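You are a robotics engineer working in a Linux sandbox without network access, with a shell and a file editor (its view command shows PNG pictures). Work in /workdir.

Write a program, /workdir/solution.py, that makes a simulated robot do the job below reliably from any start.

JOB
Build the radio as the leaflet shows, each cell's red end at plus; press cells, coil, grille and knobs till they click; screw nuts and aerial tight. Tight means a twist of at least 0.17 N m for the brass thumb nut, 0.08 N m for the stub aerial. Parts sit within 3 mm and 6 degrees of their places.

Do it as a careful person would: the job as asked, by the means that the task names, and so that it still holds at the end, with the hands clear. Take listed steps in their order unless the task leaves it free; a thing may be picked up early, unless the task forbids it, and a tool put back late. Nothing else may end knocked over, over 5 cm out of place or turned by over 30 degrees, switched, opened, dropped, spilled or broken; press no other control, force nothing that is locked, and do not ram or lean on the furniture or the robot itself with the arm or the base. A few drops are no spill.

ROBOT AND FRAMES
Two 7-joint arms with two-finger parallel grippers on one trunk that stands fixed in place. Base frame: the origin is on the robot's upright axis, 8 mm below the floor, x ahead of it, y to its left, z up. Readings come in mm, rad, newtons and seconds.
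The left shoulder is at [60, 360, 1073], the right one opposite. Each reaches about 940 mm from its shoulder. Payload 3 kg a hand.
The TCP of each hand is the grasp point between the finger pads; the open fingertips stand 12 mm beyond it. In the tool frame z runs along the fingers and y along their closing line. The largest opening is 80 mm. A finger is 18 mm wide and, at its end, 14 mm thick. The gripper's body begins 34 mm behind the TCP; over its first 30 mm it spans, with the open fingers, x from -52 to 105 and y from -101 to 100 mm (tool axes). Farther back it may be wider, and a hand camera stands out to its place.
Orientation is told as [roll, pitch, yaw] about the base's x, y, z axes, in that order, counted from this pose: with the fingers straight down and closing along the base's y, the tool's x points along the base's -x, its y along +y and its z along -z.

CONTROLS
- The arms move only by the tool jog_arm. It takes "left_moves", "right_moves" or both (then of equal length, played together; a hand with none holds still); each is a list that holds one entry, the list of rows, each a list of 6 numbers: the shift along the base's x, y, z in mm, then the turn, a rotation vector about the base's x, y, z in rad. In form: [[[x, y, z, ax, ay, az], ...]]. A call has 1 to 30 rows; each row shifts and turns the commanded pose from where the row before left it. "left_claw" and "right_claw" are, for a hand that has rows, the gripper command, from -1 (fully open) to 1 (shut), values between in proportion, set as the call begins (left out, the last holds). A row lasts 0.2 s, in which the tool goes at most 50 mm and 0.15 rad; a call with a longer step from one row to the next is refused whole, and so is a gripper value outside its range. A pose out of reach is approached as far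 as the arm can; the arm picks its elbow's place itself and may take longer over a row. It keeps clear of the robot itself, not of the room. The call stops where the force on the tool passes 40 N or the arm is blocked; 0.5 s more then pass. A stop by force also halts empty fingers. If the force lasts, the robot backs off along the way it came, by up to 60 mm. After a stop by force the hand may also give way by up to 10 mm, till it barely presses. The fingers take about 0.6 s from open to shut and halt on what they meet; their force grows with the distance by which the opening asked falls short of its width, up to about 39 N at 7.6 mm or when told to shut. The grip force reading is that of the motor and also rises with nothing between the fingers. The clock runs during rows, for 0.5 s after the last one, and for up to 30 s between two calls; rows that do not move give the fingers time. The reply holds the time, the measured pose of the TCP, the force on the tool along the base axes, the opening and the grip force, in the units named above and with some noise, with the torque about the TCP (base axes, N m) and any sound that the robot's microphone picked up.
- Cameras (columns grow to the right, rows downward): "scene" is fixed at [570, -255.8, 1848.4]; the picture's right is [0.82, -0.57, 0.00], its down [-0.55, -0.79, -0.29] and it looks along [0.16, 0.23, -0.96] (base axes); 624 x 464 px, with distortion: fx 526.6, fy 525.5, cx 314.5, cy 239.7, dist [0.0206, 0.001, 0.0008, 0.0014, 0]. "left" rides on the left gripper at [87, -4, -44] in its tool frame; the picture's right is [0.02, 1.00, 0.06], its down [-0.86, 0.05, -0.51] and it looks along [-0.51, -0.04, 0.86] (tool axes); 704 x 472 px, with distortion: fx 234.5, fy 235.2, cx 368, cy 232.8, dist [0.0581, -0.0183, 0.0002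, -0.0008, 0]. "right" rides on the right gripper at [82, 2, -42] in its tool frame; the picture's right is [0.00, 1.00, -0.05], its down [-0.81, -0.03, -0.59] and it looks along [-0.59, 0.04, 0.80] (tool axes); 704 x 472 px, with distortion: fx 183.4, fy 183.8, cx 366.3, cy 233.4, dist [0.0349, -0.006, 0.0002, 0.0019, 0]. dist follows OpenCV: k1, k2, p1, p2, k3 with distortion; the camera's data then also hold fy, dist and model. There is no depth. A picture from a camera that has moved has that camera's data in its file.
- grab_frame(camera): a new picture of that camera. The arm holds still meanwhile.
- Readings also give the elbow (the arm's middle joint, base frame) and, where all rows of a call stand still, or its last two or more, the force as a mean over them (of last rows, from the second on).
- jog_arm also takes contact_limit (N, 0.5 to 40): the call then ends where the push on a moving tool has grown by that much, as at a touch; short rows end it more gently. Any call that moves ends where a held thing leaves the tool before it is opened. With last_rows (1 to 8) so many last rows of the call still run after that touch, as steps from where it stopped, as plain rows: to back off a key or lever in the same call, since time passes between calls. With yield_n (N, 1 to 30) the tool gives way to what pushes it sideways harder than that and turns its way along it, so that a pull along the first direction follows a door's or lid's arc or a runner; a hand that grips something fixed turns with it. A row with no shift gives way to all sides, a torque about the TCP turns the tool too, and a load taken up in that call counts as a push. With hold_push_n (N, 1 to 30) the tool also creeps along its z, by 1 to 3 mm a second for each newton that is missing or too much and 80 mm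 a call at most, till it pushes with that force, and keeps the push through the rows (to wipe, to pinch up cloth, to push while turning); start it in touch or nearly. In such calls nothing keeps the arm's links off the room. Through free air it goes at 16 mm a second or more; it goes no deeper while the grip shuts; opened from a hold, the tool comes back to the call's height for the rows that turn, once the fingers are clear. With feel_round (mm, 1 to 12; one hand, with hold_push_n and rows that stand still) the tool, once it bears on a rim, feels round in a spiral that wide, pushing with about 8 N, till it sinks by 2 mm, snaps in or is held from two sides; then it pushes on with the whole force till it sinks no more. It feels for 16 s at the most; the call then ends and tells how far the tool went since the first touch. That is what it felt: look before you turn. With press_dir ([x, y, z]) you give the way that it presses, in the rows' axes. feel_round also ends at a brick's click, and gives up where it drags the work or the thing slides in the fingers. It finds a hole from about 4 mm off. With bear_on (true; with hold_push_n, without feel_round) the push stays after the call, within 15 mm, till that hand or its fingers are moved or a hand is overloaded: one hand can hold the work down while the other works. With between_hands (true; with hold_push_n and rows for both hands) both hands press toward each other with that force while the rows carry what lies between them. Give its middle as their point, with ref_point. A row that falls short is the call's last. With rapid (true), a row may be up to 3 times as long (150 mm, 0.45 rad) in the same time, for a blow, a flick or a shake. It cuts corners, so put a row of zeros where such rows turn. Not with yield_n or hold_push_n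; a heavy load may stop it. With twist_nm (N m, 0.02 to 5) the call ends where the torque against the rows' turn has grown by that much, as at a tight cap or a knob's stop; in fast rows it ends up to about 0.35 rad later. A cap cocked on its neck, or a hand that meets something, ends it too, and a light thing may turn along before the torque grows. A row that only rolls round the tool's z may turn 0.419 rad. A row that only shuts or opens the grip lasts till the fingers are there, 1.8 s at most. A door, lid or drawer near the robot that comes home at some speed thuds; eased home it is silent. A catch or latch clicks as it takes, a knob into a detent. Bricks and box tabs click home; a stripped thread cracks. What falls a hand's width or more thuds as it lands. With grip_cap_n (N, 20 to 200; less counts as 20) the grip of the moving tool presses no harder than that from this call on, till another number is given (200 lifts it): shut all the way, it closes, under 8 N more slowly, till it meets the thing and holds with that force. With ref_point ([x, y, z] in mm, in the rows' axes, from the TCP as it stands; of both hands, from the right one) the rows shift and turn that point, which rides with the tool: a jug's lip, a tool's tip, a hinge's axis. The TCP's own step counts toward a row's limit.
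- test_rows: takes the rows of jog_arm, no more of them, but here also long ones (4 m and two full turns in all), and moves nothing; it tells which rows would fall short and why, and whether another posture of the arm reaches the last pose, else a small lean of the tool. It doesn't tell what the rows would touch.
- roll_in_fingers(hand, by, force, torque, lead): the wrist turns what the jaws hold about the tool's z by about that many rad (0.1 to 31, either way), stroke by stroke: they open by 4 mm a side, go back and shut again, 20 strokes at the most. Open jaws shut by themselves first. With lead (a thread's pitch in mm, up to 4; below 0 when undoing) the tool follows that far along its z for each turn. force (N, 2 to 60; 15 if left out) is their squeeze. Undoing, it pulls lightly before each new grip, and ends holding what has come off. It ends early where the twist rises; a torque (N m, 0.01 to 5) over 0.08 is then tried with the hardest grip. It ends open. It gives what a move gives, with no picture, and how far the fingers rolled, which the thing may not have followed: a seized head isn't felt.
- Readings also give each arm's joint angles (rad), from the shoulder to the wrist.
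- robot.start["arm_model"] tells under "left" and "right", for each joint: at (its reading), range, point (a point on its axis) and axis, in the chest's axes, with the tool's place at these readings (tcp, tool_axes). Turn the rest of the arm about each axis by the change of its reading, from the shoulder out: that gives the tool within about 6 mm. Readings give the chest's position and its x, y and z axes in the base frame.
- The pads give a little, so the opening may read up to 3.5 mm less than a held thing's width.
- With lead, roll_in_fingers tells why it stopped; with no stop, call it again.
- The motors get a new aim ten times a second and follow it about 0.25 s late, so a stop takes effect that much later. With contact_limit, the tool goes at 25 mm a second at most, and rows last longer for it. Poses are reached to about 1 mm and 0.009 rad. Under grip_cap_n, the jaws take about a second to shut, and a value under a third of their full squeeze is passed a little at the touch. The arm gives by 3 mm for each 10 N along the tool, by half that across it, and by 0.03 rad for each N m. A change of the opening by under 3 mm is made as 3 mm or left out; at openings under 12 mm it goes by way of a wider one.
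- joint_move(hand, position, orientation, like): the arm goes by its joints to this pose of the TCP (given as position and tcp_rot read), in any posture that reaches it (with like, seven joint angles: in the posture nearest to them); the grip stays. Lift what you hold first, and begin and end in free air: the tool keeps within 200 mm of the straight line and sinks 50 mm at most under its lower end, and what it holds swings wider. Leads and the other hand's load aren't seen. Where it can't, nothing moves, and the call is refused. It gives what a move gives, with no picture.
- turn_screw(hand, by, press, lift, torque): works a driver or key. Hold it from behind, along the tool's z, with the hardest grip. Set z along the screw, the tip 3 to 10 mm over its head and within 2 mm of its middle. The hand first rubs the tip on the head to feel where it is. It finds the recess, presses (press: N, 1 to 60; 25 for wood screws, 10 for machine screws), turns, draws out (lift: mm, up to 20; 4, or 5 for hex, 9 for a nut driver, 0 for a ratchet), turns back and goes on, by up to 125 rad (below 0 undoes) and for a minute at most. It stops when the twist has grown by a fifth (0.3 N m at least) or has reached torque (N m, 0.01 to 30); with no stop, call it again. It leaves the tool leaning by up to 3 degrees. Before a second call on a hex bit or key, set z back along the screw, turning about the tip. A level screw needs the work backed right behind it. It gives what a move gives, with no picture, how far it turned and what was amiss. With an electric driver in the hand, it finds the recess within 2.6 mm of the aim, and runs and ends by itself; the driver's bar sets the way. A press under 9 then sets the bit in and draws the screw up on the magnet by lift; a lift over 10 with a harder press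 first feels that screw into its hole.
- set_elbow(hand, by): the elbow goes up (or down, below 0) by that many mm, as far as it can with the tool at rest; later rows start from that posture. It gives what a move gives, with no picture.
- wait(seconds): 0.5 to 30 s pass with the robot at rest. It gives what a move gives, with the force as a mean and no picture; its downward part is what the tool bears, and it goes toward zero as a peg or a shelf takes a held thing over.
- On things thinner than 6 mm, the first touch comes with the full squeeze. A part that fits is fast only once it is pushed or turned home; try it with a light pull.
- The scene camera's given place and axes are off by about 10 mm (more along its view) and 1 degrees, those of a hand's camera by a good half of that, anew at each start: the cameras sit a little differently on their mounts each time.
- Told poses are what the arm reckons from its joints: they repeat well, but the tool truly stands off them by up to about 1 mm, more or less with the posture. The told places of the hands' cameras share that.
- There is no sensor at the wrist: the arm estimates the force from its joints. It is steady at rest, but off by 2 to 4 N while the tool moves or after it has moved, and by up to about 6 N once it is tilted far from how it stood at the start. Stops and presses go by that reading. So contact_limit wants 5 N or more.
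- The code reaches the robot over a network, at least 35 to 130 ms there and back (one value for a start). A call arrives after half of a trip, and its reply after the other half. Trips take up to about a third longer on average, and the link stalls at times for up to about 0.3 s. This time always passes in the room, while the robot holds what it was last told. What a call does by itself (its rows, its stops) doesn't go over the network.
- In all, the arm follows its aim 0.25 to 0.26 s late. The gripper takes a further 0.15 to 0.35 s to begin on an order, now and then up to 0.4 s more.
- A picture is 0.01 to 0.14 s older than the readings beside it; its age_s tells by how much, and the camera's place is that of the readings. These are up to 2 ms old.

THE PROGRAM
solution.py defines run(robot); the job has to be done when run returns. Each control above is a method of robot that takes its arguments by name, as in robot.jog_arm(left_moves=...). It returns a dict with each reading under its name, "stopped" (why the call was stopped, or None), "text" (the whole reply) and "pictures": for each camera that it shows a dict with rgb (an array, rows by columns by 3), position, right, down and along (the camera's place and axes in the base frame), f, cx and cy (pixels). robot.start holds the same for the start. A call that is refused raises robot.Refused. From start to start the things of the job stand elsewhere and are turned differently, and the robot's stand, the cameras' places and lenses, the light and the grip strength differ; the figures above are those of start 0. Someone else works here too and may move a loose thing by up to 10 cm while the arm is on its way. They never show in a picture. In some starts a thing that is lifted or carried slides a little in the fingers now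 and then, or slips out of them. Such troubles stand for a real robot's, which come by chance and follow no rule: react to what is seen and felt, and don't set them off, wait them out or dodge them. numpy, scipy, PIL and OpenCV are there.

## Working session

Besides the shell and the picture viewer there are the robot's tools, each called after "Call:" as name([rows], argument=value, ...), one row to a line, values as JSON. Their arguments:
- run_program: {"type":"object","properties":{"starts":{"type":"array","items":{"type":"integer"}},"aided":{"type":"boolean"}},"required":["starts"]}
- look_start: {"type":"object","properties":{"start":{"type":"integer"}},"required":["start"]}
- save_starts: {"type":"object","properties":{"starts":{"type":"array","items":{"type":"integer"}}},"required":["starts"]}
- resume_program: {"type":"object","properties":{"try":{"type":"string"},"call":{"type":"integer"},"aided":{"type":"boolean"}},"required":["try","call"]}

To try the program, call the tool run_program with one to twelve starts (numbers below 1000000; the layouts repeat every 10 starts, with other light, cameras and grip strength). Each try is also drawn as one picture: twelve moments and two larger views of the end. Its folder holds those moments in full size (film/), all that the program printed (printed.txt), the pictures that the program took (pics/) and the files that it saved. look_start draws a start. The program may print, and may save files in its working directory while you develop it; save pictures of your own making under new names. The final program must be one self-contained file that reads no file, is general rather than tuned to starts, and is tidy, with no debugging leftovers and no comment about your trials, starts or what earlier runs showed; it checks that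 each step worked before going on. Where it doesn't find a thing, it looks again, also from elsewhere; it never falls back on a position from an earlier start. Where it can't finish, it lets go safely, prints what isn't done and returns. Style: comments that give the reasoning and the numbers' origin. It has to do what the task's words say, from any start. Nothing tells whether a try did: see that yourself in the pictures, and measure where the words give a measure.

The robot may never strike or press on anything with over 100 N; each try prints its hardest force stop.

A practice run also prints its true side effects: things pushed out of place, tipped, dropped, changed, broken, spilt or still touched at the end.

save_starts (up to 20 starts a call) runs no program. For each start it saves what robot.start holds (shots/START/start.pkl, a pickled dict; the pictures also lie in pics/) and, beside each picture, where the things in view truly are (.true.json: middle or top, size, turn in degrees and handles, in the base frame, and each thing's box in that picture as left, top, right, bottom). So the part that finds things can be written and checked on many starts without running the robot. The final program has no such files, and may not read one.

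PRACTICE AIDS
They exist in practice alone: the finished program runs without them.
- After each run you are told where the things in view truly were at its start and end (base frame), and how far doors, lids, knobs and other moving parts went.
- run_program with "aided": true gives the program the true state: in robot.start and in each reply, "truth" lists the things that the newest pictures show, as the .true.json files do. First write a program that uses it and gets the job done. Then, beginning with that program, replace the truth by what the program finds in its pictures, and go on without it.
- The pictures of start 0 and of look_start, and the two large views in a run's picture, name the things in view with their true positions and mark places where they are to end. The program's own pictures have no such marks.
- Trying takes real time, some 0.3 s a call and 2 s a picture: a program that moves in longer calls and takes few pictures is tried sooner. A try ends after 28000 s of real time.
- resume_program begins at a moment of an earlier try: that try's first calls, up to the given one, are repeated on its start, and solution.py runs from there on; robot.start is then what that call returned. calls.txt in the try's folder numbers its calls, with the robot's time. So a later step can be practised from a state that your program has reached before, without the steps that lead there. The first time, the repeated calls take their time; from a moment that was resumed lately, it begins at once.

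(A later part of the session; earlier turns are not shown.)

```bash
cd /workdir && cat src/p4_motion.py && cat lobe1.py && cat mc1.py
```

```text
# ---------------------------------------------------------------- arms

SIDE = {"left": 1, "right": -1}
SHOULDER = {hand: np.array([60.0, 360.0 * side, 1073.0]) for hand, side in SIDE.items()}
FINGERS_DOWN = np.diag([-1.0, 1.0, -1.0, 1.0])
# From the arm model: the wrist lies 207 mm behind the TCP and 88 mm aside, and at most 719 mm
# from the shoulder. Exact work stays further inside, since a straight arm feels forces badly.
WRIST_BACK, WRIST_ASIDE = 207.0, 88.0
FULL_STRETCH, EASY_STRETCH = 715.0, 704.0
# Its housing is taken as balls along the sixth joint's axis; the forearm joins it on the inner side.
WRIST_RADIUS, WRIST_SPAN = 55.0, (-40, 0, 40, 80)
# The last joint runs from -3.65 to 2.08 rad; 0.2 rad is kept in hand at both ends.
TWIST_MIDDLE, TWIST_RANGE = -0.785, 2.66
LEAST_BEND = -0.38  # the same for the sixth joint, which ends at -0.58


class Trouble(Exception):
    """A step didn't work out."""


def tool_pose(xyz, heading, lean=0.0):
    """The hand with its camera looking toward heading and the fingers leaning that way."""
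    return flat(*xyz, heading) @ frame(turn=(0, -lean, 0)) @ FINGERS_DOWN


def heading_of(tool):
    return float(np.arctan2(-tool[0, 1], tool[1, 1]))


def lean_of(tool):
    return float(np.arctan2(-tool[2, 0], -tool[2, 2]))


def withdrawn(tool, height):
    """The hand this much higher, on the way that leads straight out from between its fingers."""
    way = UP - tool[:3, 1] * tool[2, 1]
    return frame(way * height / way[2]) @ tool


def bearing(hand, point):
    return float(np.arctan2(point[1] - SHOULDER[hand][1], point[0] - SHOULDER[hand][0]))


def twist_of(hand, tool):
    """About what the last joint reads at this pose, counted from the middle of its range."""
    return wrap(SIDE[hand] * (heading_of(tool) - bearing(hand, tool[:3, 3])) - TWIST_MIDDLE)


def wrist_of(hand, tool):
    axis = tool[:3, 2]
    joint = tool[:3, 3] - WRIST_BACK * axis
    outward = joint - SHOULDER[hand]
    return joint - WRIST_ASIDE * unit(outward - axis * (outward @ axis))


def stretch_of(hand, tool):
    return length(wrist_of(hand, tool) - SHOULDER[hand])


def posture_of(hand, tool):
    """About what the second and the sixth joint read, from the long links' lengths and crooks in the arm model."""
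    wrist, upper, fore = wrist_of(hand, tool) - SHOULDER[hand], 326.6, 392.8
    slope, span = np.arccos(unit(wrist)[2]), length(wrist)
    at_shoulder, at_wrist = (np.arccos(np.clip((one ** 2 + span ** 2 - other ** 2) / (2 * one * span), -1, 1))
                             for one, other in ((upper, fore), (fore, upper)))
    outward = np.arctan2(tool[:2, 2] @ unit(wrist[:2]), -tool[2, 2])
    return slope - at_shoulder - 0.255, np.pi - slope - at_wrist - 0.212 - outward


def in_reach(hand, tool, stretch=EASY_STRETCH):
    return (330 < stretch_of(hand, tool) < stretch and abs(twist_of(hand, tool)) < TWIST_RANGE
            and (tool[2, 2] < -0.99 or posture_of(hand, tool)[1] > LEAST_BEND))


def within_reach(hand, tool, stretch=EASY_STRETCH):
    """The pose, moved toward the shoulder or away from it as far as is needed.

    With the upper arm upright, two joints share an axis and can wind each other to their ends.
    """
    tool = tool.copy()
    for _ in range(100):
        way = int(posture_of(hand, tool)[0] < 0.2) - int(stretch_of(hand, tool) >= stretch)
        if not way:
            break
        tool[:2, 3] += 3 * way * unit(tool[:2, 3] - SHOULDER[hand][:2])
    return tool


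def path_between(hand, start, end, step, swing=0.14, twist=0.0):
    """Poses along a straight line, with the hand turning the way its last joint allows.

    The two ends of that joint's range give nearly the same pose; twist, its reading at the start, tells them apart.
    """
    before, after = heading_of(start), heading_of(end)
    turn = (SIDE[hand] * (twist_of(hand, end) - twist - wrap(twist_of(hand, start) - twist))
            + bearing(hand, end[:3, 3]) - bearing(hand, start[:3, 3]))
    if abs(wrap(after - before)) < 0.3:
        turn = wrap(after - before)
    lean = turn_between(flat(0, 0, 0, -before) @ start, flat(0, 0, 0, -after) @ end)
    shift = end[:3, 3] - start[:3, 3]
    count = int(np.ceil(max(length(shift) / step, (abs(turn) + length(lean)) / swing, 1e-6)))
    poses = []
    for share in np.arange(1, count + 1) / count:
        pose = flat(0, 0, 0, before + share * turn) @ frame(turn=share * lean) @ flat(0, 0, 0, -before) @ start
        pose[:3, 3] = start[:3, 3] + share * shift
        poses.append(pose)
    return poses


class Arms:
    """Both arms with their cameras. Rows count from the commanded pose, so that is kept."""

    def __init__(self, robot):
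        self.robot = robot
        self.state = robot.start
        self.lenses = {hand: Lens() for hand in SIDE}
        self.aim = {hand: self.pose(hand) for hand in SIDE}
        self.snaps, self.pops = 0, 0  # how often a part has been heard to snap home, and to spring loose

    def pose(self, hand):
        pose = frame(self.state[hand + "_position"] - self.lenses[hand].bias)
        pose[:3, :3] = Rotation.from_euler("xyz", self.state[hand + "_tcp_rot"]).as_matrix()
        return pose @ FINGERS_DOWN

    def opening(self, hand):
        return self.state[hand + "_opening"]

    def load(self, hand):
        return -self.state[hand + "_wrist_force"][2]

    def twist(self, hand):
        return self.state[hand + "_joint angles"][6] - TWIST_MIDDLE

    def call(self, control, **arguments):
        try:
            reply = getattr(self.robot, control)(**arguments)
        except self.robot.Refused as refusal:
            raise Trouble(f"{control} was refused: {refusal}") from refusal
        if "left_position" in reply:
            self.state = reply
        self.snaps += len(re.findall("heard:.*(snap|click)", reply["text"]))
        self.pops += len(re.findall("heard:.*pop", reply["text"]))
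        return reply

    def jog(self, hand, poses, **options):
        """Runs the hand through these poses, a row each. Returns why it stopped, or None."""
        for first in range(0, len(poses), 30):
            rows, last = [], self.aim[hand]
            for pose in poses[first:first + 30]:
                rows.append([float(value) for value in np.r_[pose[:3, 3] - last[:3, 3], turn_between(last, pose)]])
                last = pose
            reply = self.call("jog_arm", **{hand + "_moves": [rows]}, **options)
            stop = reply["stopped"] or ("out of reach" if "out of reach" in reply["text"] else None)
            self.aim[hand] = self.pose(hand) if stop or "hold_push_n" in options else last
            if stop:
                return stop
        return None

    def move(self, hand, *goals, step=25.0, swing=0.14, **options):
        """Goes through the goals. At 25 mm a row, a blow would be stopped well under 100 N."""
        poses, last = [], self.aim[hand]
        for goal in goals:
            poses += path_between(hand, last, goal, step, swing, 0 if poses else self.twist(hand))
            last = goal
        return self.jog(hand, poses, **options)

    def settle(self, hand, goal, within=0.35):
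        """Brings the measured pose close to goal; the joints move in steps of up to 1 mm."""
        for _ in range(5):
            now = self.pose(hand)
            miss, turn = goal[:3, 3] - now[:3, 3], turn_between(now, goal)
            if length(miss[:2]) < within and abs(miss[2]) < 1.0 and length(turn) < 0.012:
                break
            aim = frame(turn=0.5 * turn) @ self.aim[hand]
            aim[:3, 3] = self.aim[hand][:3, 3] + 0.8 * miss
            if self.jog(hand, path_between(hand, self.aim[hand], aim, 20) + [aim]):
                break

    def set_opening(self, hand, opening):
        """Opens or shuts the fingers; a row that does nothing else lasts till they are there."""
        self.jog(hand, [self.aim[hand]], **{hand + "_claw": float(np.clip(1 - opening / 40, -1, 1))})
        return self.opening(hand)

    def roll(self, hand, **options):
        """Turns what lies between the fingers stroke by stroke. Returns why that stopped, if it did."""
        stop = self.call("roll_in_fingers", hand=hand, **options)["stopped"]
        self.aim[hand] = self.pose(hand)
        return stop or ""

    def rebase(self, hand, bias, views):
        """Takes bias off all that this arm reads from now on, and off the views that it has taken."""
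        self.lenses[hand].bias = self.lenses[hand].bias + bias
        self.aim[hand] = frame(-bias) @ self.aim[hand]
        for view in views:
            view.tool = frame(-bias) @ view.tool

    def look(self, hand):
        # A picture is up to 0.14 s older than the readings, so the arm has to be at rest first.
        self.jog(hand, [self.aim[hand]])
        picture = self.call("grab_frame", camera=hand)["pictures"][hand]
        # Small errors add up in the count of the commanded pose; at rest the readings put it right.
        now = self.pose(hand)
        if length(now[:3, 3] - self.aim[hand][:3, 3]) > 2 or length(turn_between(now, self.aim[hand])) > 0.02:
            self.aim[hand] = now
        return View(picture, self.lenses[hand], self.pose(hand), self.opening(hand))
from eng import *; import pickle,sys
from scipy.optimize import least_squares
AM=pickle.load(open('shots/5/start.pkl','rb'))['arm_model']
def fk(h,q):
    m=AM[h]; T=frame((0,0,1073)); out=[]
    for a,p,x,v in zip(m['at'],m['point'],m['axis'],q):
        out.append((apply(T,p),T[:3,:3]@x)); T=T@frame(p,np.array(x)*(v-a))@frame(-np.array(p))
    F=frame(m['tcp']); F[:3,:3]=np.array(m['tool_axes']).T; return T@F,out
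def ik(h,T,j):
    best=None; lo,hi=np.array(AM[h]['range']).T
    for j5 in (0,1.2,-1.2):
        q0=np.clip(np.r_[j,.8,j5,.4,twist_of(h,T)+TWIST_MIDDLE],lo+.01,hi-.01)
        def f(q): P=fk(h,q)[0]; return np.r_[P[:3,3]-T[:3,3],200*turn_between(P,T),15*(q[:3]-j),.3*q[4]]
        r=least_squares(f,q0,bounds=(lo,hi),max_nfev=40)
        if best is None or r.cost<best.cost: best=r
    return best.x,best.cost
if __name__=='__main__':
  print([np.round(AM[h]['axis'][5],1) for h in SIDE])
  for d in sorted(sum((glob.glob(f'runs/{r}*') for r in sys.argv[1:]),[])):
    lev=pickle.load(open(sorted(glob.glob(d+'/view*.pkl'))[-1],'rb'))['level']; last=-99
    for l in open(d+'/log.txt'):
        m=re.match(r'(\d+) jog_ (\w+) .*? j(\[.*?\]) (\[.*?\]) rpy (\[.*?\])',l)
        if not m or not ('contact_limit' in l or 'leant' in l) or int(m[1])<last+8: continue
        T=frame(eval(m[4])); T[:3,:3]=Rotation.from_euler('xyz',eval(m[5])).as_matrix(); T=T@FINGERS_DOWN; h=m[2]
        if T[2,2]<-.87 or T[2,3]>lev+90: continue
        last=int(m[1]); q,c=ik(h,T,np.array(eval(m[3]))); w,ax=fk(h,q)[1][5]; ax=-ax*np.sign(AM[h]['axis'][5][1])*SIDE[h]
        low=(w+110*ax)[2]-lev
        if low<100: print(d[5:],m[1],h,'lean %.2f'%np.arccos(-T[2,2]),'j5 %.1f j6 %.2f (model %.2f)'%(q[4],q[5],posture_of(h,T)[1]),'wrist %d (model %d) lobe %d'%(w[2]-lev,wrist_of(h,T)[2]-lev,low),'fit %.1f'%c,'LEANT'*('leant' in l))
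# grip availability for synthetic resting poses near the radio
from eng import *; import sys,time,pickle
from multiprocessing import Pool
def rest(B,kind,pose):
    pose=raised(pose,B.bench.level+75-heights_of(kind,pose).min()); cloud=B.bench.cloud()
    while True:
        c=min(clearance(MODELS[kind],pose,cloud),heights_of(kind,pose).min()-B.bench.level)
        if c<0.3: return pose
        pose=raised(pose,-c)
def one(seed):
    rng=np.random.default_rng(seed); S=sorted(glob.glob('runs/028_*/snap*.pkl')); s=S[rng.integers(len(S))]
    B=snapB(s.split('/')[1],int(s[-8:-4])); b=B.bench; step=B.todo[0]; kind=step.kind
    if kind=='front' or not b.loose(kind) or len(sys.argv)>2 and kind not in sys.argv[2:]: return
    if B.reach_cost(B.back.pose,0)==np.inf: return
    t=b.loose(kind)[0]; b.things.remove(t); B.home[kind]=t.pose
    seat=(B.back.pose@step.seat)[:3,3]; cloud=b.cloud()
    for _ in range(30):
        xy=t.place+(seat-t.place)*rng.random()+rng.normal(0,25,3)
        tilt=0 if kind in REST else rng.choice([0,{'aerial':1.65,'speaker':.9,'red knob':1.69,'white knob':1.69,'blue board':1.9,'green board':1.9,'grille':np.pi}.get(kind,np.pi/2),np.pi if kind in SQUAT else 0],p=[.3,.55,.15])
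        pose=rest(B,kind,flat(*xy,rng.uniform(0,6.28))@frame(turn=(tilt,0,0)))
        h=heights_of(kind,pose).min()-b.level
        if min(abs(h-np.array([0,FLOOR,LID])))>1: continue
        if h>40 and gap('front',B.back.pose,apply(pose,OUTLINES[kind].middle)[None])[0]>-2 or h>40 and B.cover is B.back: continue
        if rng.random()<.5:  # slides till it touches
            way=unit(np.r_[(seat-t.place)[:2],0])
            for _ in range(20):
                if clearance(MODELS[kind],raised(frame(2*way)@pose,1),cloud)<0.3: break
                pose=frame(2*way)@pose
            if h>40 and gap('front',B.back.pose,apply(pose,OUTLINES[kind].middle)[None])[0]>-2: continue
        break
    else: return
    t=Thing(kind,pose); b.things.append(t)
    if not b.is_tumbled(t) and B.plan(step,t)[0]: return seed,kind,'direct',0,None
    res=[]; B.take=lambda t,g: res.append('rough' if g.stance is not UPRIGHT else 'ok'); B.set_down=B.turn_over=lambda *a:0; t0=time.time()
    try: B.shift(t,B.serving_grips(t,B.back.pose))
    except Trouble: res.append('NOPLACE' if B.handling_grips(t,square_pinches)+B.handling_grips(t,rough_pinches) else 'NOGRIP')
    return seed,kind,res[0],time.time()-t0,(np.round(apply(inv(B.back.pose)@pose,OUTLINES[kind].middle)).astype(int).tolist(),np.round(pose[:2,3]).tolist(),round(float(tilt),1))
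if __name__=='__main__':
    with Pool(2) as p: R=[r for r in p.map(one,range(int(sys.argv[1])),1) if r]
    for k in sorted({r[1] for r in R}): print(k,dict(collections.Counter(r[2] for r in R if r[1]==k)))
    for r in [r for r in R if r[2][0]=='N'][:25]: print(r[:3],*r[4])
    print('time',max(r[3] for r in R))
```

```bash
cd /workdir && cat src/p7_job.py; cat devrun.py; cat eng.py; cat res.sh; cat f.sh
```

```text
# ---------------------------------------------------------------- setting up the bench

# (place, lean) for the left hand; the right mirrors it.
OVERVIEW = (((600, 285, 970), -0.25), ((770, 270, 980), 0), ((620, 40, 1000), 0))
# What one overview doesn't show is looked for from other places: (shift, heading).
OTHER_PLACES = (((0, 0, 0), 0.0), ((-30, -70, -50), 0.5), ((30, 60, -60), -0.5))
LID = RIM + FACE + 0.6  # the front shell's face over the back shell's underside
# The leaflet's steps: the part and its seat in the back shell; the heights over that seat, felt
# by touch, at which it first meets its guides and at which it rests in them; what makes it fast.
Step = collections.namedtuple("Step", "kind seat entry rests finish")
STEPS = (
    [Step("coil", flat(*COIL_AT, 19.6), 10, 1.5, "press")]
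    + [Step("cell", flat(CELL_X, y, 20.7), 13, 6.6, "press") for y in CELL_ROWS]
    + [Step("choke", flat(*CHOKE_AT, 4.3), 7, 0, None), Step("speaker", flat(*SPEAKER_AT, 12), 5, 0, None)]
    + [Step(kind, flat(*SHAFTS[kind], 7.5), 8, 0, None) for kind in ("green board", "blue board")]
    + [Step("front", flat(0, 0, RIM + 0.6), 42, 0, None)]
    + [Step("nut", flat(*post, LID + 0.3), 13, 7, "screw") for post in POSTS]
    + [Step("grille", flat(*SPEAKER_AT, LID - 2.5), 4, 1.2, "press")]
    + [Step(knob, flat(*SHAFTS[board], LID + 1.5), 13, 1.2, "press")
       for knob, board in (("red knob", "blue board"), ("white knob", "green board"))]
    + [Step("aerial", flat(*AERIAL_AT, LID + 2), 8, 3, "screw")]
)
# The fingers pinch the back shell's wall at one of these places to draw it along.
WALL_GRIPS = ([((x, y, 20.5), LENGTHWISE, 3.6) for x in (-70, -40, -10, 20, 45, 75) for y in (-68.2, 68.2)]
              + [((x, 0, 20.5), CROSSWISE, 3.6) for x in (-118.2, 118.2)])


def seat_turns(kind):
    """The turns about its upright that leave a part as it was."""
    return ALL_ROUND if OUTLINES[kind].is_round else LENGTHWISE if kind in ("coil", "choke") else (0,)


def between(start, end, count):
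    """Level poses from start to end."""
    turn = wrap(yaw_of(end) - yaw_of(start))
    return [flat(*(start[:3, 3] + share * (end[:3, 3] - start[:3, 3])), yaw_of(start) + share * turn)
            for share in np.linspace(0, 1, count)]


class Workshop(Hands):
    """Finds the kit and brings the two shells within reach."""

    def __init__(self, robot):
        super().__init__(robot)
        self.todo = list(STEPS)

    @property
    def back(self):
        return self.bench.things[0]

    @property
    def cover(self):
        """The shell by which the radio shows."""
        return next((thing for thing in self.bench.things if thing.kind == "front" and thing.fitted), self.back)

    def on_radio(self):
        return self.back.pose

    def take(self, thing, grip):
        """A part that has fallen into the radio may be wedged there, and mustn't bring the radio along."""
        inside = not thing.carrier and thing.kind != "front" and gap("back", self.back.pose, thing.place[None])[0] < 0
        super().take(thing, grip)
        if not inside:
            return
        arms, hand = self.arms, grip.hand
        start, load = arms.aim[hand], arms.load(hand)
        self.go(hand, raised(start, 25), step=4)
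        pose, support = self.fit_cover([self.bench.look(hand)], self.cover.pose, 12)
        if support > 0.6:  # shutting, the fingers may have pushed it a little
            self.back.put(pose @ inv(self.cover.pose) @ self.back.pose)
        elif arms.load(hand) > load + 2.5:  # it weighs some 4 N
            arms.move(hand, start, step=3, contact_limit=10)
            self.release(hand, grip.play)
            self.misses.append(start)
            raise Trouble(f"the radio comes along with the {thing.kind}")

    # ---- getting to know the bench

    def overview(self, round_):
        shift, heading = OTHER_PLACES[round_ % len(OTHER_PLACES)]
        return {hand: [self.look_from(hand, tool_pose(np.add(place, shift) * (1, side, 1), heading * side, lean))
                       for place, lean in OVERVIEW] for hand, side in SIDE.items()}

    def survey(self, round_):
        """Finds the back shell, calibrates both cameras on it, and then finds the other parts."""
        bench, views = self.bench, self.overview(round_)
        for hand in SIDE:
            bench.learn_colour(views[hand])
        every = views["left"] + views["right"]
        shells = dict.fromkeys(SIDE, self.find_shell(every, "back", 0))
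        for hand in ("right", "left"):
            shells[hand], close = self.learn_lens(hand, views[hand][-1], shells["right"])
        # The arms' readings differ by about 1 mm; the shell gives them a common frame.
        middle = (shells["left"][:3, 3] + shells["right"][:3, 3]) / 2
        if length(shells["left"][:3, 3] - middle) > 3:
            raise Trouble("the two hands see the back shell in different places")
        shell = flat(*middle, yaw_of(shells["left"]))
        self.todo = [self.towards_plus(step, close, shells["left"]) for step in self.todo]
        for hand in SIDE:
            self.arms.rebase(hand, shells[hand][:3, 3] - middle, views[hand])
        bench.level, bench.things = middle[2], [Thing("back", shell)]
        bench.review(every)
        bench.map_ground(every)
        if bench.missing():
            self.take_stock(1)

    def find_shell(self, views, kind, height):
        """The pose of a shell that stands this high over the bench."""
        poses = Ground(views, *WORK_AREA, self.bench.level + height, 8).likely_poses(kind, 1)
        if not poses:
            raise Trouble(f"the {kind} shell isn't to be seen")
        return poses[0]

    def learn_lens(self, hand, overview, shell):
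        """Calibrates a hand's camera on the back shell. Returns the shell's pose and the views."""
        views, lens = [overview] + self.look_round(hand, shell[:3, 3]), self.arms.lenses[hand]
        for _ in range(3):
            mount, shell, support = calibrate(views, shell)
            lens.mount = lens.mount @ mount
        if support < 0.6:  # a true fit finds about 0.8 of the edges
            lens.mount = np.eye(4)
            raise Trouble(f"the {hand} camera's pictures of the back shell don't agree")
        return shell, views

    @staticmethod
    def towards_plus(step, views, shell):
        """Turns a cell's seat so that its red end lies at the label's plus, which stands on red."""
        if step.kind != "cell":
            return step
        field = np.array([(x, y, FLOOR - step.seat[2, 3]) for x in range(3, 15) for y in range(-6, 7)])
        seats = [step.seat @ flat(0, 0, 0, turn) for turn in LENGTHWISE]
        reds = [sum(shows(view.paints_at(apply(shell @ seat, field)), "red").sum() for view in views)
                for seat in seats]
        return step._replace(seat=seats[int(np.argmax(reds))])

    def take_stock(self, round_):
        """Looks over the whole bench again, after something wasn't as expected."""
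        bench, views = self.bench, sum(self.overview(round_).values(), [])
        if "front" not in bench.missing():  # else it may have fallen onto the radio and hide it
            self.find_radio(views)
        # From afar, a part on its side can pass for an upright one, so each find is looked at closely.
        finds = bench.review(views)
        for thing in finds:
            bench.things.remove(thing)
        for kind in bench.missing():
            places = [np.r_[thing.place[:2], bench.level] for thing in finds if thing.kind == kind]
            places += [bench.last_seen[kind]] if kind in bench.last_seen else []
            self.find_at(kind, itertools.chain(places, bench.stray_patches(views, kind, 2)))
        bench.map_ground(views)

    def find_radio(self, views):
        """Measures the radio from afar: where it was, or where its colour shows, if that fits better."""
        cover = self.cover
        pose = self.find_shell(views, cover.kind, cover.place[2] - self.bench.level)
        # Nobody turns it half round, so of its two ways the one nearer the last is taken.
        yaw = yaw_of(cover.pose) + wrap(yaw_of(pose) - yaw_of(cover.pose), np.pi)
        pose, support = self.fit_cover(views, flat(*pose[:2, 3], cover.place[2], yaw), 12)
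        if support > self.fit_cover(views, cover.pose, 6)[1] + 0.03:
            self.back.put(pose @ inv(cover.pose) @ self.back.pose)
        self.measure_radio(views, 6)
        self.bench.found_again(self.back)

    def fit_cover(self, views, pose, reach):
        """Fits the shell that is on top. Returns its pose and the share of its edges that show."""
        cover = self.cover
        pose, support = fit_model(self.bench.furnish(views), cover.solids, pose, (reach, reach, 0, reach / 150),
                                  (reach, reach, 0.5, reach / 150), cover)
        # A scuffed bench has edges everywhere, but its colour shows on a fifth of a shell at most.
        skin = apply(pose, skin_of(cover.kind)[::7])
        bare = np.hstack([shows(view.paints_at(skin[view.sees(skin, cover)]), "bench") for view in views])
        return pose, support if bare.sum() < 0.4 * len(bare) else 0

    def measure_radio(self, views, reach):
        pose, support = self.fit_cover(views, self.cover.pose, reach)
        if support < 0.45 * self.bench.strictness["back"]:
            self.bench.last_seen.setdefault("back", self.back.place)
            raise Trouble("the radio isn't where it was")
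        self.back.put(pose @ inv(self.cover.pose) @ self.back.pose)

    # ---- bringing the shells within reach

    def in_the_way(self, shell, goal):
        """The loose things that the shell would sweep on its way to goal."""
        sweep = between(shell.pose, goal, 6)[1:]
        loose = [thing for thing in self.bench.things if thing is not shell and not thing.carrier]
        return [thing for thing in loose if length(thing.place - goal[:3, 3]) < 500 and
                min(gap(shell.kind, pose, footprint(thing.kind, thing.pose)).min() for pose in sweep) <
                min(12, gap(shell.kind, shell.pose, footprint(thing.kind, thing.pose)).min() - 1)]

    def clear_the_way(self, shell, goals, cost, grips):
        """Picks the best goal for a shell and moves small parts out of its way.

        Returns the goal and the best of grips(goal) to draw the shell there.
        """
        def total(goal):
            if cost(goal) == np.inf or self.bench.bare_round(footprint(shell.kind, goal)).min() < 10:
                return np.inf
            things = self.in_the_way(shell, goal)
            return (cost(goal) + length(goal[:3, 3] - shell.place) / 150
                    + sum(np.inf if thing.outline.radius > 100 else 1.5 for thing in things))

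        totals = [total(goal) for goal in goals]
        for goal in [goals[i] for i in np.argsort(totals) if totals[i] < np.inf]:
            if np.array_equal(goal, shell.pose):
                return goal, None
            things = self.in_the_way(shell, goal)
            grip = self.sliding_grip(shell, goal, grips(goal), things)
            if grip:
                # The hand needs its way free as well; a speaker's outline is about as wide as the fingers.
                sweep = [entry for pose in between(shell.pose, goal, 6)
                         for entry in ((shell.kind, pose), ("speaker", pose @ grip.local))]
                for thing in things:
                    self.shift(thing, self.serving_grips(thing, goal if shell is self.back else self.back.pose), sweep)
                grip = self.sliding_grip(shell, goal, grips(goal), [])
            if grip:
                return goal, grip
        raise Trouble(f"the {shell.kind} shell can't be drawn within reach")

    def serving_grips(self, thing, radio):
        """The grips that reach the next place of such a part, with the radio at this pose."""
        seat = next(step.seat for step in self.todo if step.kind == thing.kind)
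        seats = [radio @ seat @ flat(0, 0, 0, turn) for turn in seat_turns(thing.kind)]
        grips = fitting_grips(thing.kind)
        return [grip for grip in grips if any(in_reach(grip.hand, seat @ grip.local) for seat in seats)] or grips

    def reach_cost(self, radio, spare=10):
        """Counts the places that only the hand on the far side from their part reaches, with some mm to spare."""
        cost = 0
        for step in self.todo:
            tool = tool_pose(apply(radio @ step.seat, GRIPS[step.kind][0][0]), 0)
            hands = [hand for hand in SIDE if stretch_of(hand, tool) < EASY_STRETCH - spare]
            parts = self.bench.loose(step.kind)
            served = any(stretch_of(hand, tool_pose(part.place, 0)) < EASY_STRETCH or part.place[1] * SIDE[hand] > 0
                         for hand in hands for part in parts) or not parts
            cost += np.inf if not hands or step.kind == "front" and not served else 0 if served else 1.5
        return cost

    def place_radio(self):
        """Draws the back shell to where the hands reach all its places with the fingers down."""
        back = self.back
        square = yaw_of(back.pose) - wrap(yaw_of(back.pose) - np.pi / 2, np.pi)
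        goals = [back.pose] + [flat(x, y, back.place[2], yaw) for x in range(590, 730, 12)
                               for y in range(-90, 91, 15) for yaw in (yaw_of(back.pose), square)]
        grips = [grip for hand in SIDE for grip in grips_for(hand, WALL_GRIPS)]
        goal, grip = self.clear_the_way(back, goals, self.reach_cost, lambda _: grips)
        if grip:
            self.pinch(back, grip)
            start, tool = back.pose, self.arms.aim[grip.hand]
            self.go(grip.hand, goal @ inv(start) @ tool, step=10, swing=0.05)
            back.put(goal)
            self.arms.set_opening(grip.hand, PLAY)
            self.go(grip.hand, raised(self.arms.aim[grip.hand], 60))
            self.measure_radio([self.bench.look(grip.hand)], 8)

    def sliding_grip(self, shell, goal, grips, gone):
        """The grip that suits the whole way. Drawn from beside its middle, a shell would swing round."""
        riding = [thing for thing in self.bench.things if thing.fitted and shell is self.back]
        cloud, others = self.bench.cloud(*gone), self.bench.cloud(shell, *riding, *gone)
        way = goal[:3, 3] - shell.place

        def cost(grip):
            lever = abs(np.cross(way, (shell.pose @ grip.local)[:3, 3] - shell.place)[2]) / (length(way) + 10)
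            return lever / 12 + self.taking_cost(grip, shell.pose, cloud, FULL_STRETCH) + sum(
                self.taking_cost(grip, pose, others, FULL_STRETCH) for pose in between(shell.pose, goal, 4)[1:])

        return cheapest(grips, cost)[0]

    def draw_front(self, front, later):
        """Draws the front shell to where one of the later grips reaches it, with the fingertips on its face."""
        def grips(goal):
            # The fingertips bear 30 mm ahead of the middle, so that the shell trails straight.
            ahead = 30 * unit(inv(front.pose)[:3, :3] @ (goal[:3, 3] - front.place))
            ways = [((ahead[0], min(ahead[1], -15), FACE + TIP + 8), ALL_ROUND, 40)]
            return [grip for hand in SIDE for grip in grips_for(hand, ways, (0, 0.3, -0.3, -0.55, -0.8))]

        def cost(goal):
            return 0 if any(in_reach(grip.hand, goal @ grip.local, EASY_STRETCH - 14) for grip in later) else np.inf

        goals = [frame((x, y, 0)) @ front.pose for x in range(-265, 1, 15) for y in range(-90, 151, 20)]
        goal, grip = self.clear_the_way(front, goals, cost, grips)
        hand = grip.hand
        self.approach(front, grip)
        self.go(hand, front.pose @ grip.local)
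        front.put(frame(self.drag(hand, goal[:3, 3] - front.place, 8)) @ front.pose)
        self.go(hand, raised(self.arms.aim[hand], 90))
        if not self.bench.refit([self.bench.look(hand)], front, 20):
            self.lose(front)


# ---- dev only
import pickle, json, os, time, traceback
def extra(r): return ' | '.join(l for l in r['text'].split('\n') if l.strip() and not re.match(r'(left_|right_|chest|left j|right j|time)',l))
def brief(r,h):
    return '%s j%s %s rpy %s F %s op %s g %s %s'%(r['time'],np.round(r[h+'_joint angles'][:3],1).tolist(),r[h+'_position'],r[h+'_tcp_rot'],r[h+'_wrist_force'],r[h+'_opening'],r[h+'_grip_force'],extra(r)[:260])
_call=Arms.call; NCALL=[0]; LOG=open('log.txt','w')
def _logged(self,control,**a):
    r=_call(self,control,**a); NCALL[0]+=1
    h=a.get('hand') or a.get('camera') or ('left' if 'left_moves' in a else 'right')
    rows=a.get(h+'_moves'); o={k:(round(v,2) if isinstance(v,float) else v) for k,v in a.items() if not k.endswith('_moves') and k not in('press_dir','hand','camera')}
    LOG.write('%d %s %s %s %s -> %s\n'%(NCALL[0],control[:4],h,'%dr %s'%(len(rows[0]),np.round(np.sum(rows[0],0),2).tolist()) if rows else '',o or '',brief(r,h) if control!='grab_frame' and 'time' in r else '')); LOG.flush()
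    return r
Arms.call=_logged
_print=print
def note(*a): _print('   # [%d]'%NCALL[0],*a,file=LOG); LOG.flush()
def print(*a,**k):
    _print('[%d]'%NCALL[0],*[str(x)[:170] for x in a],**k); note('!!',*a)
_look=Bench.look
def _look2(self,hand):
    v=_look(self,hand)
    pickle.dump(dict(tool=v.tool,opening=self.arms.opening(hand),hand=hand,mount=v.lens.mount,colour=v.lens.bench_colour,level=self.level,bias=v.lens.bias,things=[(t.kind,t.pose,bool(t.fitted),isinstance(t.carrier,functools.partial)) for t in self.things]),open('view%04d.pkl'%NCALL[0],'wb'))
    return v
Bench.look=_look2
def snap(B):
    b=B.bench
    pickle.dump(dict(n=NCALL[0],aim=B.arms.aim,lenses={h:(l.mount,l.bench_colour,l.bias) for h,l in B.arms.lenses.items()},level=b.level,clutter=b.clutter,bare=b.bare,home=B.home,things=[(t.kind,t.pose,t.fitted and tuple(t.fitted)) for t in b.things],todo=[tuple(s) for s in B.todo]),open('snap%04d.pkl'%NCALL[0],'wb'))
def restore(B,d):
    b=B.bench; NCALL[0]=d['n']; B.arms.aim=d['aim']; b.level=d['level']; b.clutter=d['clutter']; b.bare=d['bare']
    b.ground=Ground([],*WORK_AREA,b.level,5); B.todo=[Step(*s) for s in d['todo']]; B.home=d['home']
    for h,(m,c,z) in d['lenses'].items(): L=B.arms.lenses[h]; L.mount=m; L.bench_colour=c; L.bias=z
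    for k,p,f in d['things']:
        t=Thing(k,p); b.things.append(t)
        if f: t.fitted=Step(*f); t.put(p,B.on_radio)
R=lambda x,n=1: np.round(x,n).tolist()
def _wrap(cls,name,before=None,after=None):
    f=getattr(cls,name)
    def g(self,*a,**k):
        m=before(self,*a,**k) if before else None
        r=f(self,*a,**k)
        if after: after(self,m,r,*a,**k)
        return r
    setattr(cls,name,g)
LAST={}
_fm=fit_model
def fit_model(*a,**k):
    r=_fm(*a,**k); LAST['s']=(LAST.get('s',[])+[round(r[1],2)])[-3:]; return r
_ex=examine
def examine(*a,**k):
    r=_ex(*a,**k); LAST['q']=(R(r[0][:3,3]-a[2][:3,3]),round(r[1],2)); return r
_cal=calibrate
def calibrate(*a):
    r=_cal(*a); LAST['c']=round(r[2],2); return r
_et=examine_tumbled
def examine_tumbled(*a,**k):
    r=_et(*a,**k); LAST['q']=(R(r[0][:3,3]-a[2][:3,3]),round(r[1],2),'at',R(r[0][:3,3]),'tilt',R(tilt_of(r[0]),2)); return r
_wrap(Bench,'refit',None,lambda s,m,r,v,t,reach: (reach!=4 or LAST['q'][1]<.4) and note('refit',t.kind,*LAST['q']))
_wrap(Bench,'check_side',None,lambda s,m,r,v,t: 0)
_wrap(Builder,'turn_over',lambda s,t,g: note('TURN OVER',t.kind),lambda s,m,r,t,g: note('turned',R(t.place,0),LAST['q']))
_wrap(Builder,'inspect',None,lambda s,m,r,k,p: note('FIND',k,R(p,0),bool(r[1]>SURE),round(r[1],2),'at',R(r[0][:3,3]),'tilt',R(tilt_of(r[0]),2)))
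_wrap(Bench,'review',None,lambda s,m,r,v: note('REVIEW missing',s.missing(),'new',[(t.kind,*map(int,t.place[:2])) for t in r]))
_wrap(Builder,'learn_lens',None,lambda s,m,r,h,*a: note('calibrated',h,R(s.arms.lenses[h].mount[:3,3]),R(r[0][:3,3]),LAST['c']))
_wrap(Builder,'check_hold',lambda s,h,v:s.held[h].pose,lambda s,m,r,h,v: note('hold',R((inv(v.tool)@s.held[h].pose-inv(v.tool)@m)[:3,3]),R(turn_between(m,s.held[h].pose),3),LAST['s']))
_wrap(Builder,'measure_radio',lambda s,*a:s.back.pose,lambda s,m,r,*a: note('radio',R(s.back.place-m[:3,3]),LAST['s'][-1]))
_wrap(Builder,'measure_seated',None,lambda s,m,r,v,t,seat,h: note('seated',t.kind,R((inv(s.back.pose@seat)@t.pose)[:3,3]),LAST['s'][-1]))
_wrap(Builder,'take',lambda s,t,g: note('take',t.kind,g.hand,R(t.place,0),'lean',R(lean_of(t.pose@g.local),2),R(lean_of(g.local),2),R(g.local[:3,3])),lambda s,m,r,t,g: note('took',g.width,s.arms.opening(g.hand)))
_wrap(Builder,'shift',lambda s,t,*a: note('SHIFT',t.kind,R(t.place,0)),lambda s,m,r,t,*a: note('shifted to',R(t.place,0)))
_wrap(Builder,'clear_the_way',None,lambda s,m,r,t,*a: note('GOAL',t.kind,R(t.place,0),'->',R(r[0][:3,3],0)))
_wrap(Builder,'fit',lambda s,st:(snap(s),note('STEP',st.kind,'cpu',round(time.process_time()))))
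_wrap(Builder,'place_radio',lambda s:snap(s))
_wrap(Builder,'height_over',None,lambda s,m,r,t,seat: LAST.get('h')!=round(r,1) and (LAST.update(h=round(r,1)),note('height',t.kind,R((inv(s.back.pose@seat)@t.pose)[:3,3]))))
_wrap(Builder,'insert',lambda s,*a:LAST.update(n=NCALL[0]),lambda s,m,r,st,*a: note('INSERTED',st.kind,'calls',NCALL[0]-LAST['n']))
def resume(path):
    def set_up(self):
        restore(self,pickle.load(open(path,'rb')))
        if len(self.todo)==len(STEPS): self.attempt(lambda _: self.place_radio())
    Builder.set_up=set_up
SETBACKS=(Trouble,)
import glob,json,os,copy
_src=''.join(open(f).read() for f in sorted(glob.glob('/workdir/src/p[1-9]*.py')))
exec(compile(_src,'src','exec'))
import devlib
R0=np.diag([-1.,1,-1])
@functools.cache
def told_mount(start,h):
    import pickle
    d=pickle.load(open(f'/workdir/shots/{start}/start.pkl','rb'))
    T=frame(d[h+'_position']);T[:3,:3]=Rotation.from_euler('xyz',d[h+'_tcp_rot']).as_matrix()@R0
    return View(d['pictures'][h],Lens(),T,80).on_tool
def loadview(path,start,mounts,opening=80):
    h=path[:-4].split('_')[-1]; p=devlib.loadpic(path)
    v=View(p,mounts[h],np.eye(4),opening); v.hand=h; v.tool=v.on_tool@inv(told_mount(start,h)); v.on_tool=told_mount(start,h); v.name=path.split('/')[-1][:-4]; return v
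def draw(v,items,scale=3,pad=25,rot=True):
    """items: list of (solids,pose); crop round them"""
    v=copy.copy(v); v.others=[o for o in v.others if not any(np.allclose(o[2],p) for _,p in items)]
    px=[Outline(v,s,p).pixels(inv(v.camera)@p) for s,p in items]; A=np.vstack(px)
    if not len(A): A=np.array([[300,200],[400,300.]])
    lo=np.maximum(A.min(0)-pad,0).astype(int);hi=np.minimum(A.max(0)+pad,v.shape).astype(int)
    im=np.clip(v.image[lo[1]:hi[1],lo[0]:hi[0],::-1]*1.25,0,255).astype(np.uint8)
    if scale>20: scale=scale/max(hi-lo)
    im=cv2.resize(im,None,fx=scale,fy=scale,interpolation=cv2.INTER_CUBIC)
    for q in np.vstack(px):
        c=((q-lo+.5)*scale-.5); cv2.circle(im,tuple((c*16).astype(int)),12,(0,255,255),-1,cv2.LINE_AA,4)
    return cv2.rotate(im,cv2.ROTATE_180) if rot else im
def runviews(run,only=None):
    """views of a run by call number, with bench things as they were"""
    import pickle
    d=glob.glob(f'/workdir/runs/{run}*')[0]; P=[p for p in sorted(glob.glob(d+'/pics/*.png'),key=lambda p:int(p.split('/')[-1].split('_')[0])) if not p.split('/')[-1].startswith('000_')]
    K=sorted(glob.glob(d+'/view*.pkl')); P=P[len(P)-len(K):]; out={}
    for p,k in zip(P,K):
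        n=int(k[-8:-4])
        if only is not None and n not in only: continue
        m=pickle.load(open(k,'rb')); L=Lens(); L.mount=m['mount']; L.bench_colour=m['colour']; L.bias=m.get('bias',np.zeros(3))
        v=View(devlib.loadpic(p),L,m['tool'],m['opening']); v.hand=m['hand']; v.level=m['level']; v.path=p
        v.things=[]
        for kind,pose,f,held in m['things']:
            t=Thing(kind,pose); t.fitted=f; t.held=held; v.things.append(t)
        v.others=[(t,t.solids,t.pose) for t in v.things]; out[n]=v
    return out
class _FakeRobot:
    start={h+k:v for h in SIDE for k,v in (('_position',[450,470*SIDE[h],1020]),('_tcp_rot',[0,0,0]),('_opening',80))}
def snapB(run,n):
    import pickle
    d=pickle.load(open(glob.glob(f'/workdir/runs/{run}*/snap{n:04d}.pkl')[0],'rb')); B=Builder(_FakeRobot()); b=B.bench
    B.arms.aim=d['aim']; b.level=d['level']; b.clutter=d['clutter']; b.bare=d['bare']; b.ground=Ground([],*WORK_AREA,b.level,5)
    for k,p,f in d['things']:
        t=Thing(k,p); b.things.append(t)
        if f and k!='back': t.fitted=Step(*f); t.put(p,lambda: b.things[0].pose)
    B.todo=[Step(*s) for s in d['todo']]; B.home=d.get('home',{})
    return B
#!/bin/bash
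cd /workdir; printf "\nresume('/workdir/runs/$1/snap%04d.pkl')\n" $2 > /tmp/res.py; ./build.sh devrun.py /tmp/res.py
#!/bin/bash
# f.sh RUN a b : the notes of a run between two calls
grep '   #' runs/$1*/log.txt | awk -F'[][]' -v a=$2 -v b=$3 '$2>=a && $2<=b' | cut -c6-170 | grep -v "${4:-hold\|height\|STEP\|radio \[\|REVIEW\|SHIFT}"
```

```bash
cd /workdir && cat src/p8_build.py; cat ex9.py; ls runs | tail -20
```

```text
# ---------------------------------------------------------------- building

# A part that doesn't go in is lifted and tried again a little aside, since rubbing it round
# would drag the light radio along. The tightest holes leave about 0.7 mm of play.
ASIDE = [np.zeros(3)] * 2 + [radius * np.array([np.cos(angle), np.sin(angle), 0])
                             for radius in (0.9, 1.8) for angle in np.arange(5) * 0.8 * np.pi + radius]
PITCH = 1.0  # of both threads
# What counts as tight (N m), and the twist asked for: well over that, as the arm only estimates it.
TWISTS = {"nut": (0.17, 0.3), "aerial": (0.08, 0.13)}
ATTEMPTS = 12
# The last two are what a fit or a search ends in when the pictures show nothing at all for it to work on.
SETBACKS = (Trouble, ValueError, IndexError)


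class Builder(Workshop):
    """Builds the radio, step by step."""

    # ---- taking up a part

    def seating(self, step, grip, cloud):
        """The best of the part's equal poses in its seat for this grip, and its cost."""
        lift = 0 if step.finish == "screw" else step.rests
        return cheapest([step.seat @ flat(0, 0, 0, turn) for turn in seat_turns(step.kind)], lambda seat: self.cost(
            grip.hand, raised(self.back.pose @ seat @ grip.local, lift), grip.width + 2, cloud))

    def plan(self, step, thing):
        """The best grip that serves both to take and to fit the part, its cost, and all that serve to fit it."""
        cloud, options = self.bench.cloud(thing), []
        for hand in SIDE:
            grips = grips_for(hand, GRIPS[step.kind])
            # A round part can be seated with any heading, whichever it was taken with.
            seats = [self.seating(step, grip, cloud)[1] for grip in (grips[:1] if thing.outline.is_round else grips)]
            options += [(grip, cost) for grip, cost in zip(grips, itertools.cycle(seats)) if cost < np.inf]
        best, cost = cheapest(options, lambda option: option[1] + self.taking_cost(option[0], thing.pose, cloud))
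        # A part with hardly room for the fingers beside it is better moved first.
        return best[0] if best and cost - best[1] < 8 else None, cost, [grip for grip, _ in options]

    def choose(self, step):
        """A part for this step and a grip, after bringing the part to where it can be taken."""
        for _ in range(6):
            parts = self.bench.loose(step.kind)
            if not parts:
                raise Trouble(f"the {step.kind} isn't to be seen")
            # Whatever has fallen is stood on the bench first, since it may lie in the way.
            fallen = [thing for thing in self.bench.things[1:] if not thing.fitted and self.bench.is_tumbled(thing)]
            if fallen:
                self.shift(fallen[0], self.serving_grips(fallen[0], self.back.pose))
                continue
            thing, grip, _, later = min(((thing, *self.plan(step, thing)) for thing in parts), key=lambda plan: plan[2])
            if grip:
                return thing, grip
            if not later or step.kind == "front" and self.reach_cost(self.back.pose, 0) == np.inf:
                self.place_radio()
            elif step.kind == "front":
                self.draw_front(thing, later)
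            else:
                self.shift(thing, later)
        raise Trouble(f"the {step.kind} can't be taken where it lies")

    def check_inside(self, hand):
        """Before the radio is shut, checks that the parts that merely lie in it are still in their places."""
        views = [self.look_from(hand, tool_pose(self.back.place + UP * 150, bearing(hand, self.back.place) + turn))
                 for turn in (-0.7, 0.7)]
        self.measure_radio(views, 5)
        for thing in [thing for thing in self.bench.things if thing.fitted and not thing.fitted.finish]:
            seat = thing.local
            if not self.measure_seated(views, thing, seat, 0) or self.height_over(thing, seat) > 2.5:
                self.lose(thing)
            thing.local = seat

    def lose(self, thing):
        if thing.fitted:
            self.todo.insert(0, thing.fitted)
        super().lose(thing)

    def grip_in_place(self, thing, pose):
        cloud = self.bench.cloud(thing)
        return cheapest(fitting_grips(thing.kind), lambda grip: self.cost(
            grip.hand, pose @ grip.local, grip.width, cloud, FULL_STRETCH))[0]

    def already_in(self, step):
        """A part that rests in this step's guides, as after a slip right over them, and a grip for it."""
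        for thing, turn in itertools.product(self.bench.loose(step.kind), seat_turns(step.kind)):
            off = inv(self.back.pose @ step.seat @ flat(0, 0, 0, turn)) @ thing.pose
            askew = tilt_of(off) if thing.outline.is_round else length(turn_between(np.eye(4), off))
            # So far down a stud, a part is on the thread however it looks, and can't be lifted off.
            slack = 3 if step.finish == "screw" else 1
            if length(off[:2, 3]) < 2 * slack and off[2, 3] < step.rests + 2 and askew < 0.07 * slack:
                seat = step.seat @ flat(0, 0, 0, turn)
                grip = self.grip_in_place(thing, raised(self.back.pose @ seat, step.rests))
                if not grip:
                    raise Trouble(f"no hand reaches the {thing.kind} in its place")
                thing.put(raised(self.back.pose @ seat, max(0, off[2, 3])), self.on_radio)
                return thing, grip, seat
        return None

    # ---- putting it in

    def height_over(self, thing, seat):
        return thing.place[2] - (self.back.pose @ seat)[2, 3]

    def insert(self, step, thing, hand, seat):
        """Lowers the held part until it rests in its guides."""
        arms = self.arms
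        for aside in ASIDE:
            self.travel(hand, raised(self.back.pose @ seat @ inv(thing.local), step.entry + slide_of(step.kind)))
            view = self.bench.look(hand)
            self.check_hold(hand, view)
            if step.kind != "front":  # that hides the radio, which was measured just before
                self.measure_radio([view], 4)
            goal = frame(aside + UP * (step.entry + 2.5)) @ self.back.pose @ seat @ inv(thing.local)
            self.go(hand, goal, step=6)
            arms.settle(hand, goal)
            self.lower(hand, step.entry - step.rests + 4)
            self.push(hand, 6)
            if step.finish == "screw":
                # Turned back a little under a push, a thread's mouth settles onto the stud.
                turns = [arms.aim[hand] @ flat(0, 0, 0, -0.13 * steps) for steps in (1, 2, 3, 2, 1, 0, 0, 0)]
                arms.jog(hand, turns, hold_push_n=9, press_dir=[0, 0, -1])
            # Heights are known to about 1 mm, and a part that has missed its guides stands 4 mm higher.
            height = self.height_over(thing, seat)
            if height < step.rests + 2.3 and not self.has_slipped(hand):
                return
            self.go(hand, raised(arms.aim[hand], 6 + max(0, step.entry - height)), step=6)
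        raise Trouble(f"the {step.kind} doesn't go into its place")

    def press(self, thing, hand):
        """Presses the part with the shut fingertips, ever harder. Returns whether it was heard to snap home."""
        arms, top = self.arms, thing.outline.middle[2] + thing.outline.height / 2
        above = tool_pose(thing.place + UP * (top + TIP + 6), heading_of(arms.aim[hand]))
        self.go(hand, raised(arms.aim[hand], above[2, 3] - arms.aim[hand][2, 3]), above, step=10)
        if not arms.snaps:
            arms.set_opening(hand, 0)
            self.lower(hand, 20)
        # Push fits take 5 to about 25 N. The force reading may be 4 N off, so the last steps go on
        # past the control's 30 N by the arm's give, about 2.5 N each.
        for force in (12, 18, 24, 30, None, None):
            if not arms.snaps and force:
                self.push(hand, force, rows=8)
            elif not arms.snaps:
                self.push(hand, 30, rows=3)
                arms.jog(hand, [raised(arms.aim[hand], -3)] * 3)
        return arms.snaps > 0

    def press_again(self):
        """After a pop, presses the parts in the open that can have sprung loose, till as many have clicked."""
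        for thing in [thing for thing in self.bench.things if thing.fitted and thing.fitted.finish == "press"]:
            in_doubt = self.arms.pops > 0 and thing.place[2] > self.cover.place[2] + 10
            grip = in_doubt and self.grip_in_place(thing, raised(thing.pose, thing.fitted.rests))
            if grip:
                seat = thing.local
                self.approach(thing, grip)
                self.arms.snaps = 0
                self.arms.pops -= self.press(thing, grip.hand)
                self.rise(grip.hand, 65)
                thing.local = seat
        self.arms.snaps, self.arms.pops = 0, 0

    def screw(self, thing, hand, seat, grip):
        """Turns the part down its thread until it is tight."""
        arms, (tight, twist) = self.arms, TWISTS[thing.kind]
        heading, before = heading_of(arms.aim[hand]), self.height_over(thing, seat)
        self.held[hand] = None
        thing.put(thing.pose, self.on_radio)
        # Under a light squeeze the pads slide round the thin aerial before the twist is felt, so it grows each time.
        for squeeze in range(22, 60, 5):
            # The hand follows the pitch blindly, so it is given no more turns than leave the fingertips free.
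            turns = np.clip(self.height_over(thing, seat) / PITCH + 1, 1.5, 3)
            stop = arms.roll(hand, by=float(2 * np.pi * turns), lead=PITCH, force=squeeze, torque=twist)
            self.go(hand, tool_pose(arms.aim[hand][:3, 3], heading))
            view = self.bench.look(hand)
            self.measure_radio([view], 3)
            if not self.measure_seated([view], thing, seat, max(0, self.height_over(thing, seat) - turns * PITCH / 2)):
                self.lose(thing)
            height = self.height_over(thing, seat)
            reached = re.search(r"at about ([\d.]+) N m", stop)
            if height < 2 and ("torque asked" in stop or reached and float(reached[1]) > 1.3 * tight):
                return
            if height > 2 and height > before - 0.7:
                raise Trouble(f"the {thing.kind} doesn't run down its thread")
            before = height
            goal = tool_pose(thing.place + UP * grip.local[2, 3], heading)
            self.go(hand, goal)
            arms.settle(hand, goal)
        raise Trouble(f"the {thing.kind} doesn't get tight")

    def measure_seated(self, views, thing, seat, height):
        """Measures how high a part stands in its seat, beginning at height. Returns whether it is there."""
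        tip = 1e-6 if thing.outline.is_round else 0.01
        pose, support = fit_model(views, thing.solids, raised(self.back.pose @ seat, height), (0, 0, 4),
                                  (0.5, 0.5, 4, tip), thing)
        there = support > 0.35 * self.bench.strictness[thing.kind]
        if there:
            thing.put(pose, self.on_radio)
        return there

    def bring(self, step):
        """Takes a part for this step and lowers it into its guides."""
        thing, grip = self.choose(step)
        if step.kind == "front":
            self.check_inside(grip.hand)
        seat, _ = self.seating(step, grip, self.bench.cloud(thing))
        if seat is None:
            raise Trouble(f"the hand doesn't reach the place of the {step.kind}")
        self.take(thing, grip)
        self.arms.snaps = 0
        self.insert(step, thing, grip.hand, seat)
        if step.finish != "screw":
            self.release(grip.hand, 4 if step.kind == "cell" else 6, self.on_radio)  # the cells lie close together
        return thing, grip, seat

    def fit(self, step):
        found = self.already_in(step)
        thing, grip, seat = found or self.bring(step)
        hand = grip.hand
        if found:
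            (self.take if step.finish == "screw" else self.approach)(thing, grip)
        if step.finish == "screw":
            self.screw(thing, hand, seat, grip)
        elif step.finish == "press" and not self.press(thing, hand):
            raise Trouble(f"the {thing.kind} doesn't click")
        self.rise(hand, 65)
        if not step.finish and (not self.measure_seated([self.bench.look(hand)], thing, seat, 0)
                                or self.height_over(thing, seat) > 2.5):
            self.lose(thing)
        thing.put(self.back.pose @ seat, self.on_radio)
        thing.fitted, self.arms.snaps = step, 0

    # ---- the whole job

    def let_go(self):
        """Puts down what the hands hold and lifts them clear."""
        for hand in SIDE:
            if self.held[hand] and not self.has_slipped(hand):
                with contextlib.suppress(Trouble):
                    self.put_back(hand)
            thing = self.held[hand]
            if thing:
                if not self.has_slipped(hand):  # it is left on whatever lies under it
                    depth = heights_of(thing.kind, thing.pose).min() - self.bench.level + 2
                    self.arms.move(hand, raised(self.arms.aim[hand], -depth), step=4, contact_limit=6)
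                self.release(hand, PLAY)
                # The hand runs on by some 45 mm before a slip is noticed.
                self.bench.strike_off(thing, 45 * unit(self.home.get(thing.kind, thing.pose)[:3, 3] - thing.place))
            if self.arms.aim[hand][2, 3] < self.bench.level + 130:
                if self.arms.state[hand + "_grip_force"] > 10:
                    self.arms.set_opening(hand, self.arms.opening(hand) + 6)
                lift = self.bench.level + 130 - self.arms.aim[hand][2, 3]
                self.arms.move(hand, within_reach(hand, raised(self.arms.aim[hand], lift), FULL_STRETCH), step=20)

    def attempt(self, action):
        """Tries an action several times, clearing up and looking again in between."""
        for round_ in range(ATTEMPTS):
            try:
                if round_:
                    self.let_go()
                if round_ and self.bench.things:
                    self.take_stock(round_ - 1)
                return action(round_)
            except SETBACKS as trouble:
                print(f"Trying again: {trouble}.")
        raise Trouble("no attempt worked")

    def set_up(self):
        self.attempt(self.survey)
        self.attempt(lambda _: self.place_radio())

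    def build(self):
        self.set_up()
        while self.todo:
            self.attempt(lambda _: self.fit(self.todo[0]))
            self.todo.pop(0)
            self.attempt(lambda _: self.press_again())

    def withdraw(self):
        for hand in SIDE:
            self.park(hand)


def run(robot):
    builder = Builder(robot)
    for stage in (builder.build, builder.let_go, builder.withdraw):
        try:
            stage()
        except SETBACKS as trouble:
            print(f"Given up: {trouble}.")
    print("Not fitted: " + ", ".join(step.kind for step in builder.todo) if builder.todo else "The radio is built.")


# dev: pushes far parts beyond the pinch reach, to practise drawing them back
def _build(self):
    self.attempt(self.survey); a=self.arms; h='left'
    for kind,r,z,rad in (('speaker',901,24,28),('grille',903,10,28)):
        t=self.bench.loose(kind)[0]; b=bearing(h,t.place); r0=length(t.place[:2]-SHOULDER[h][:2])
        at=lambda q,z: tool_pose((60+q*np.cos(b),360+q*np.sin(b),self.bench.level+z),b+np.pi,-0.9)
        z=max(z,17); self.travel(h,at(r0-rad-25,60)); a.set_opening(h,0); self.go(h,at(r0-rad-25,z),step=5); self.go(h,at(r-rad-13,z),step=3); self.go(h,at(r-rad-25,z),at(r-rad-25,70))
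    for kind in ('speaker','grille'):
        def act(_):
            t=self.bench.loose(kind)
            if not t: raise Trouble('not seen')
            self.shift(t[0],self.serving_grips(t[0],self.back.pose))
        self.attempt(act); print('shifted',kind)
Builder.build=_build
038_start1407
038_start1408
038_start1409
039_start1405
040_start1405
041_start1405
042_start1500
042_start1501
042_start1502
042_start1503
042_start1504
042_start1505
042_start1506
042_start1507
042_start1508
042_start1509
043_start1507
044_start1507
045_start1605
046_start1605
```

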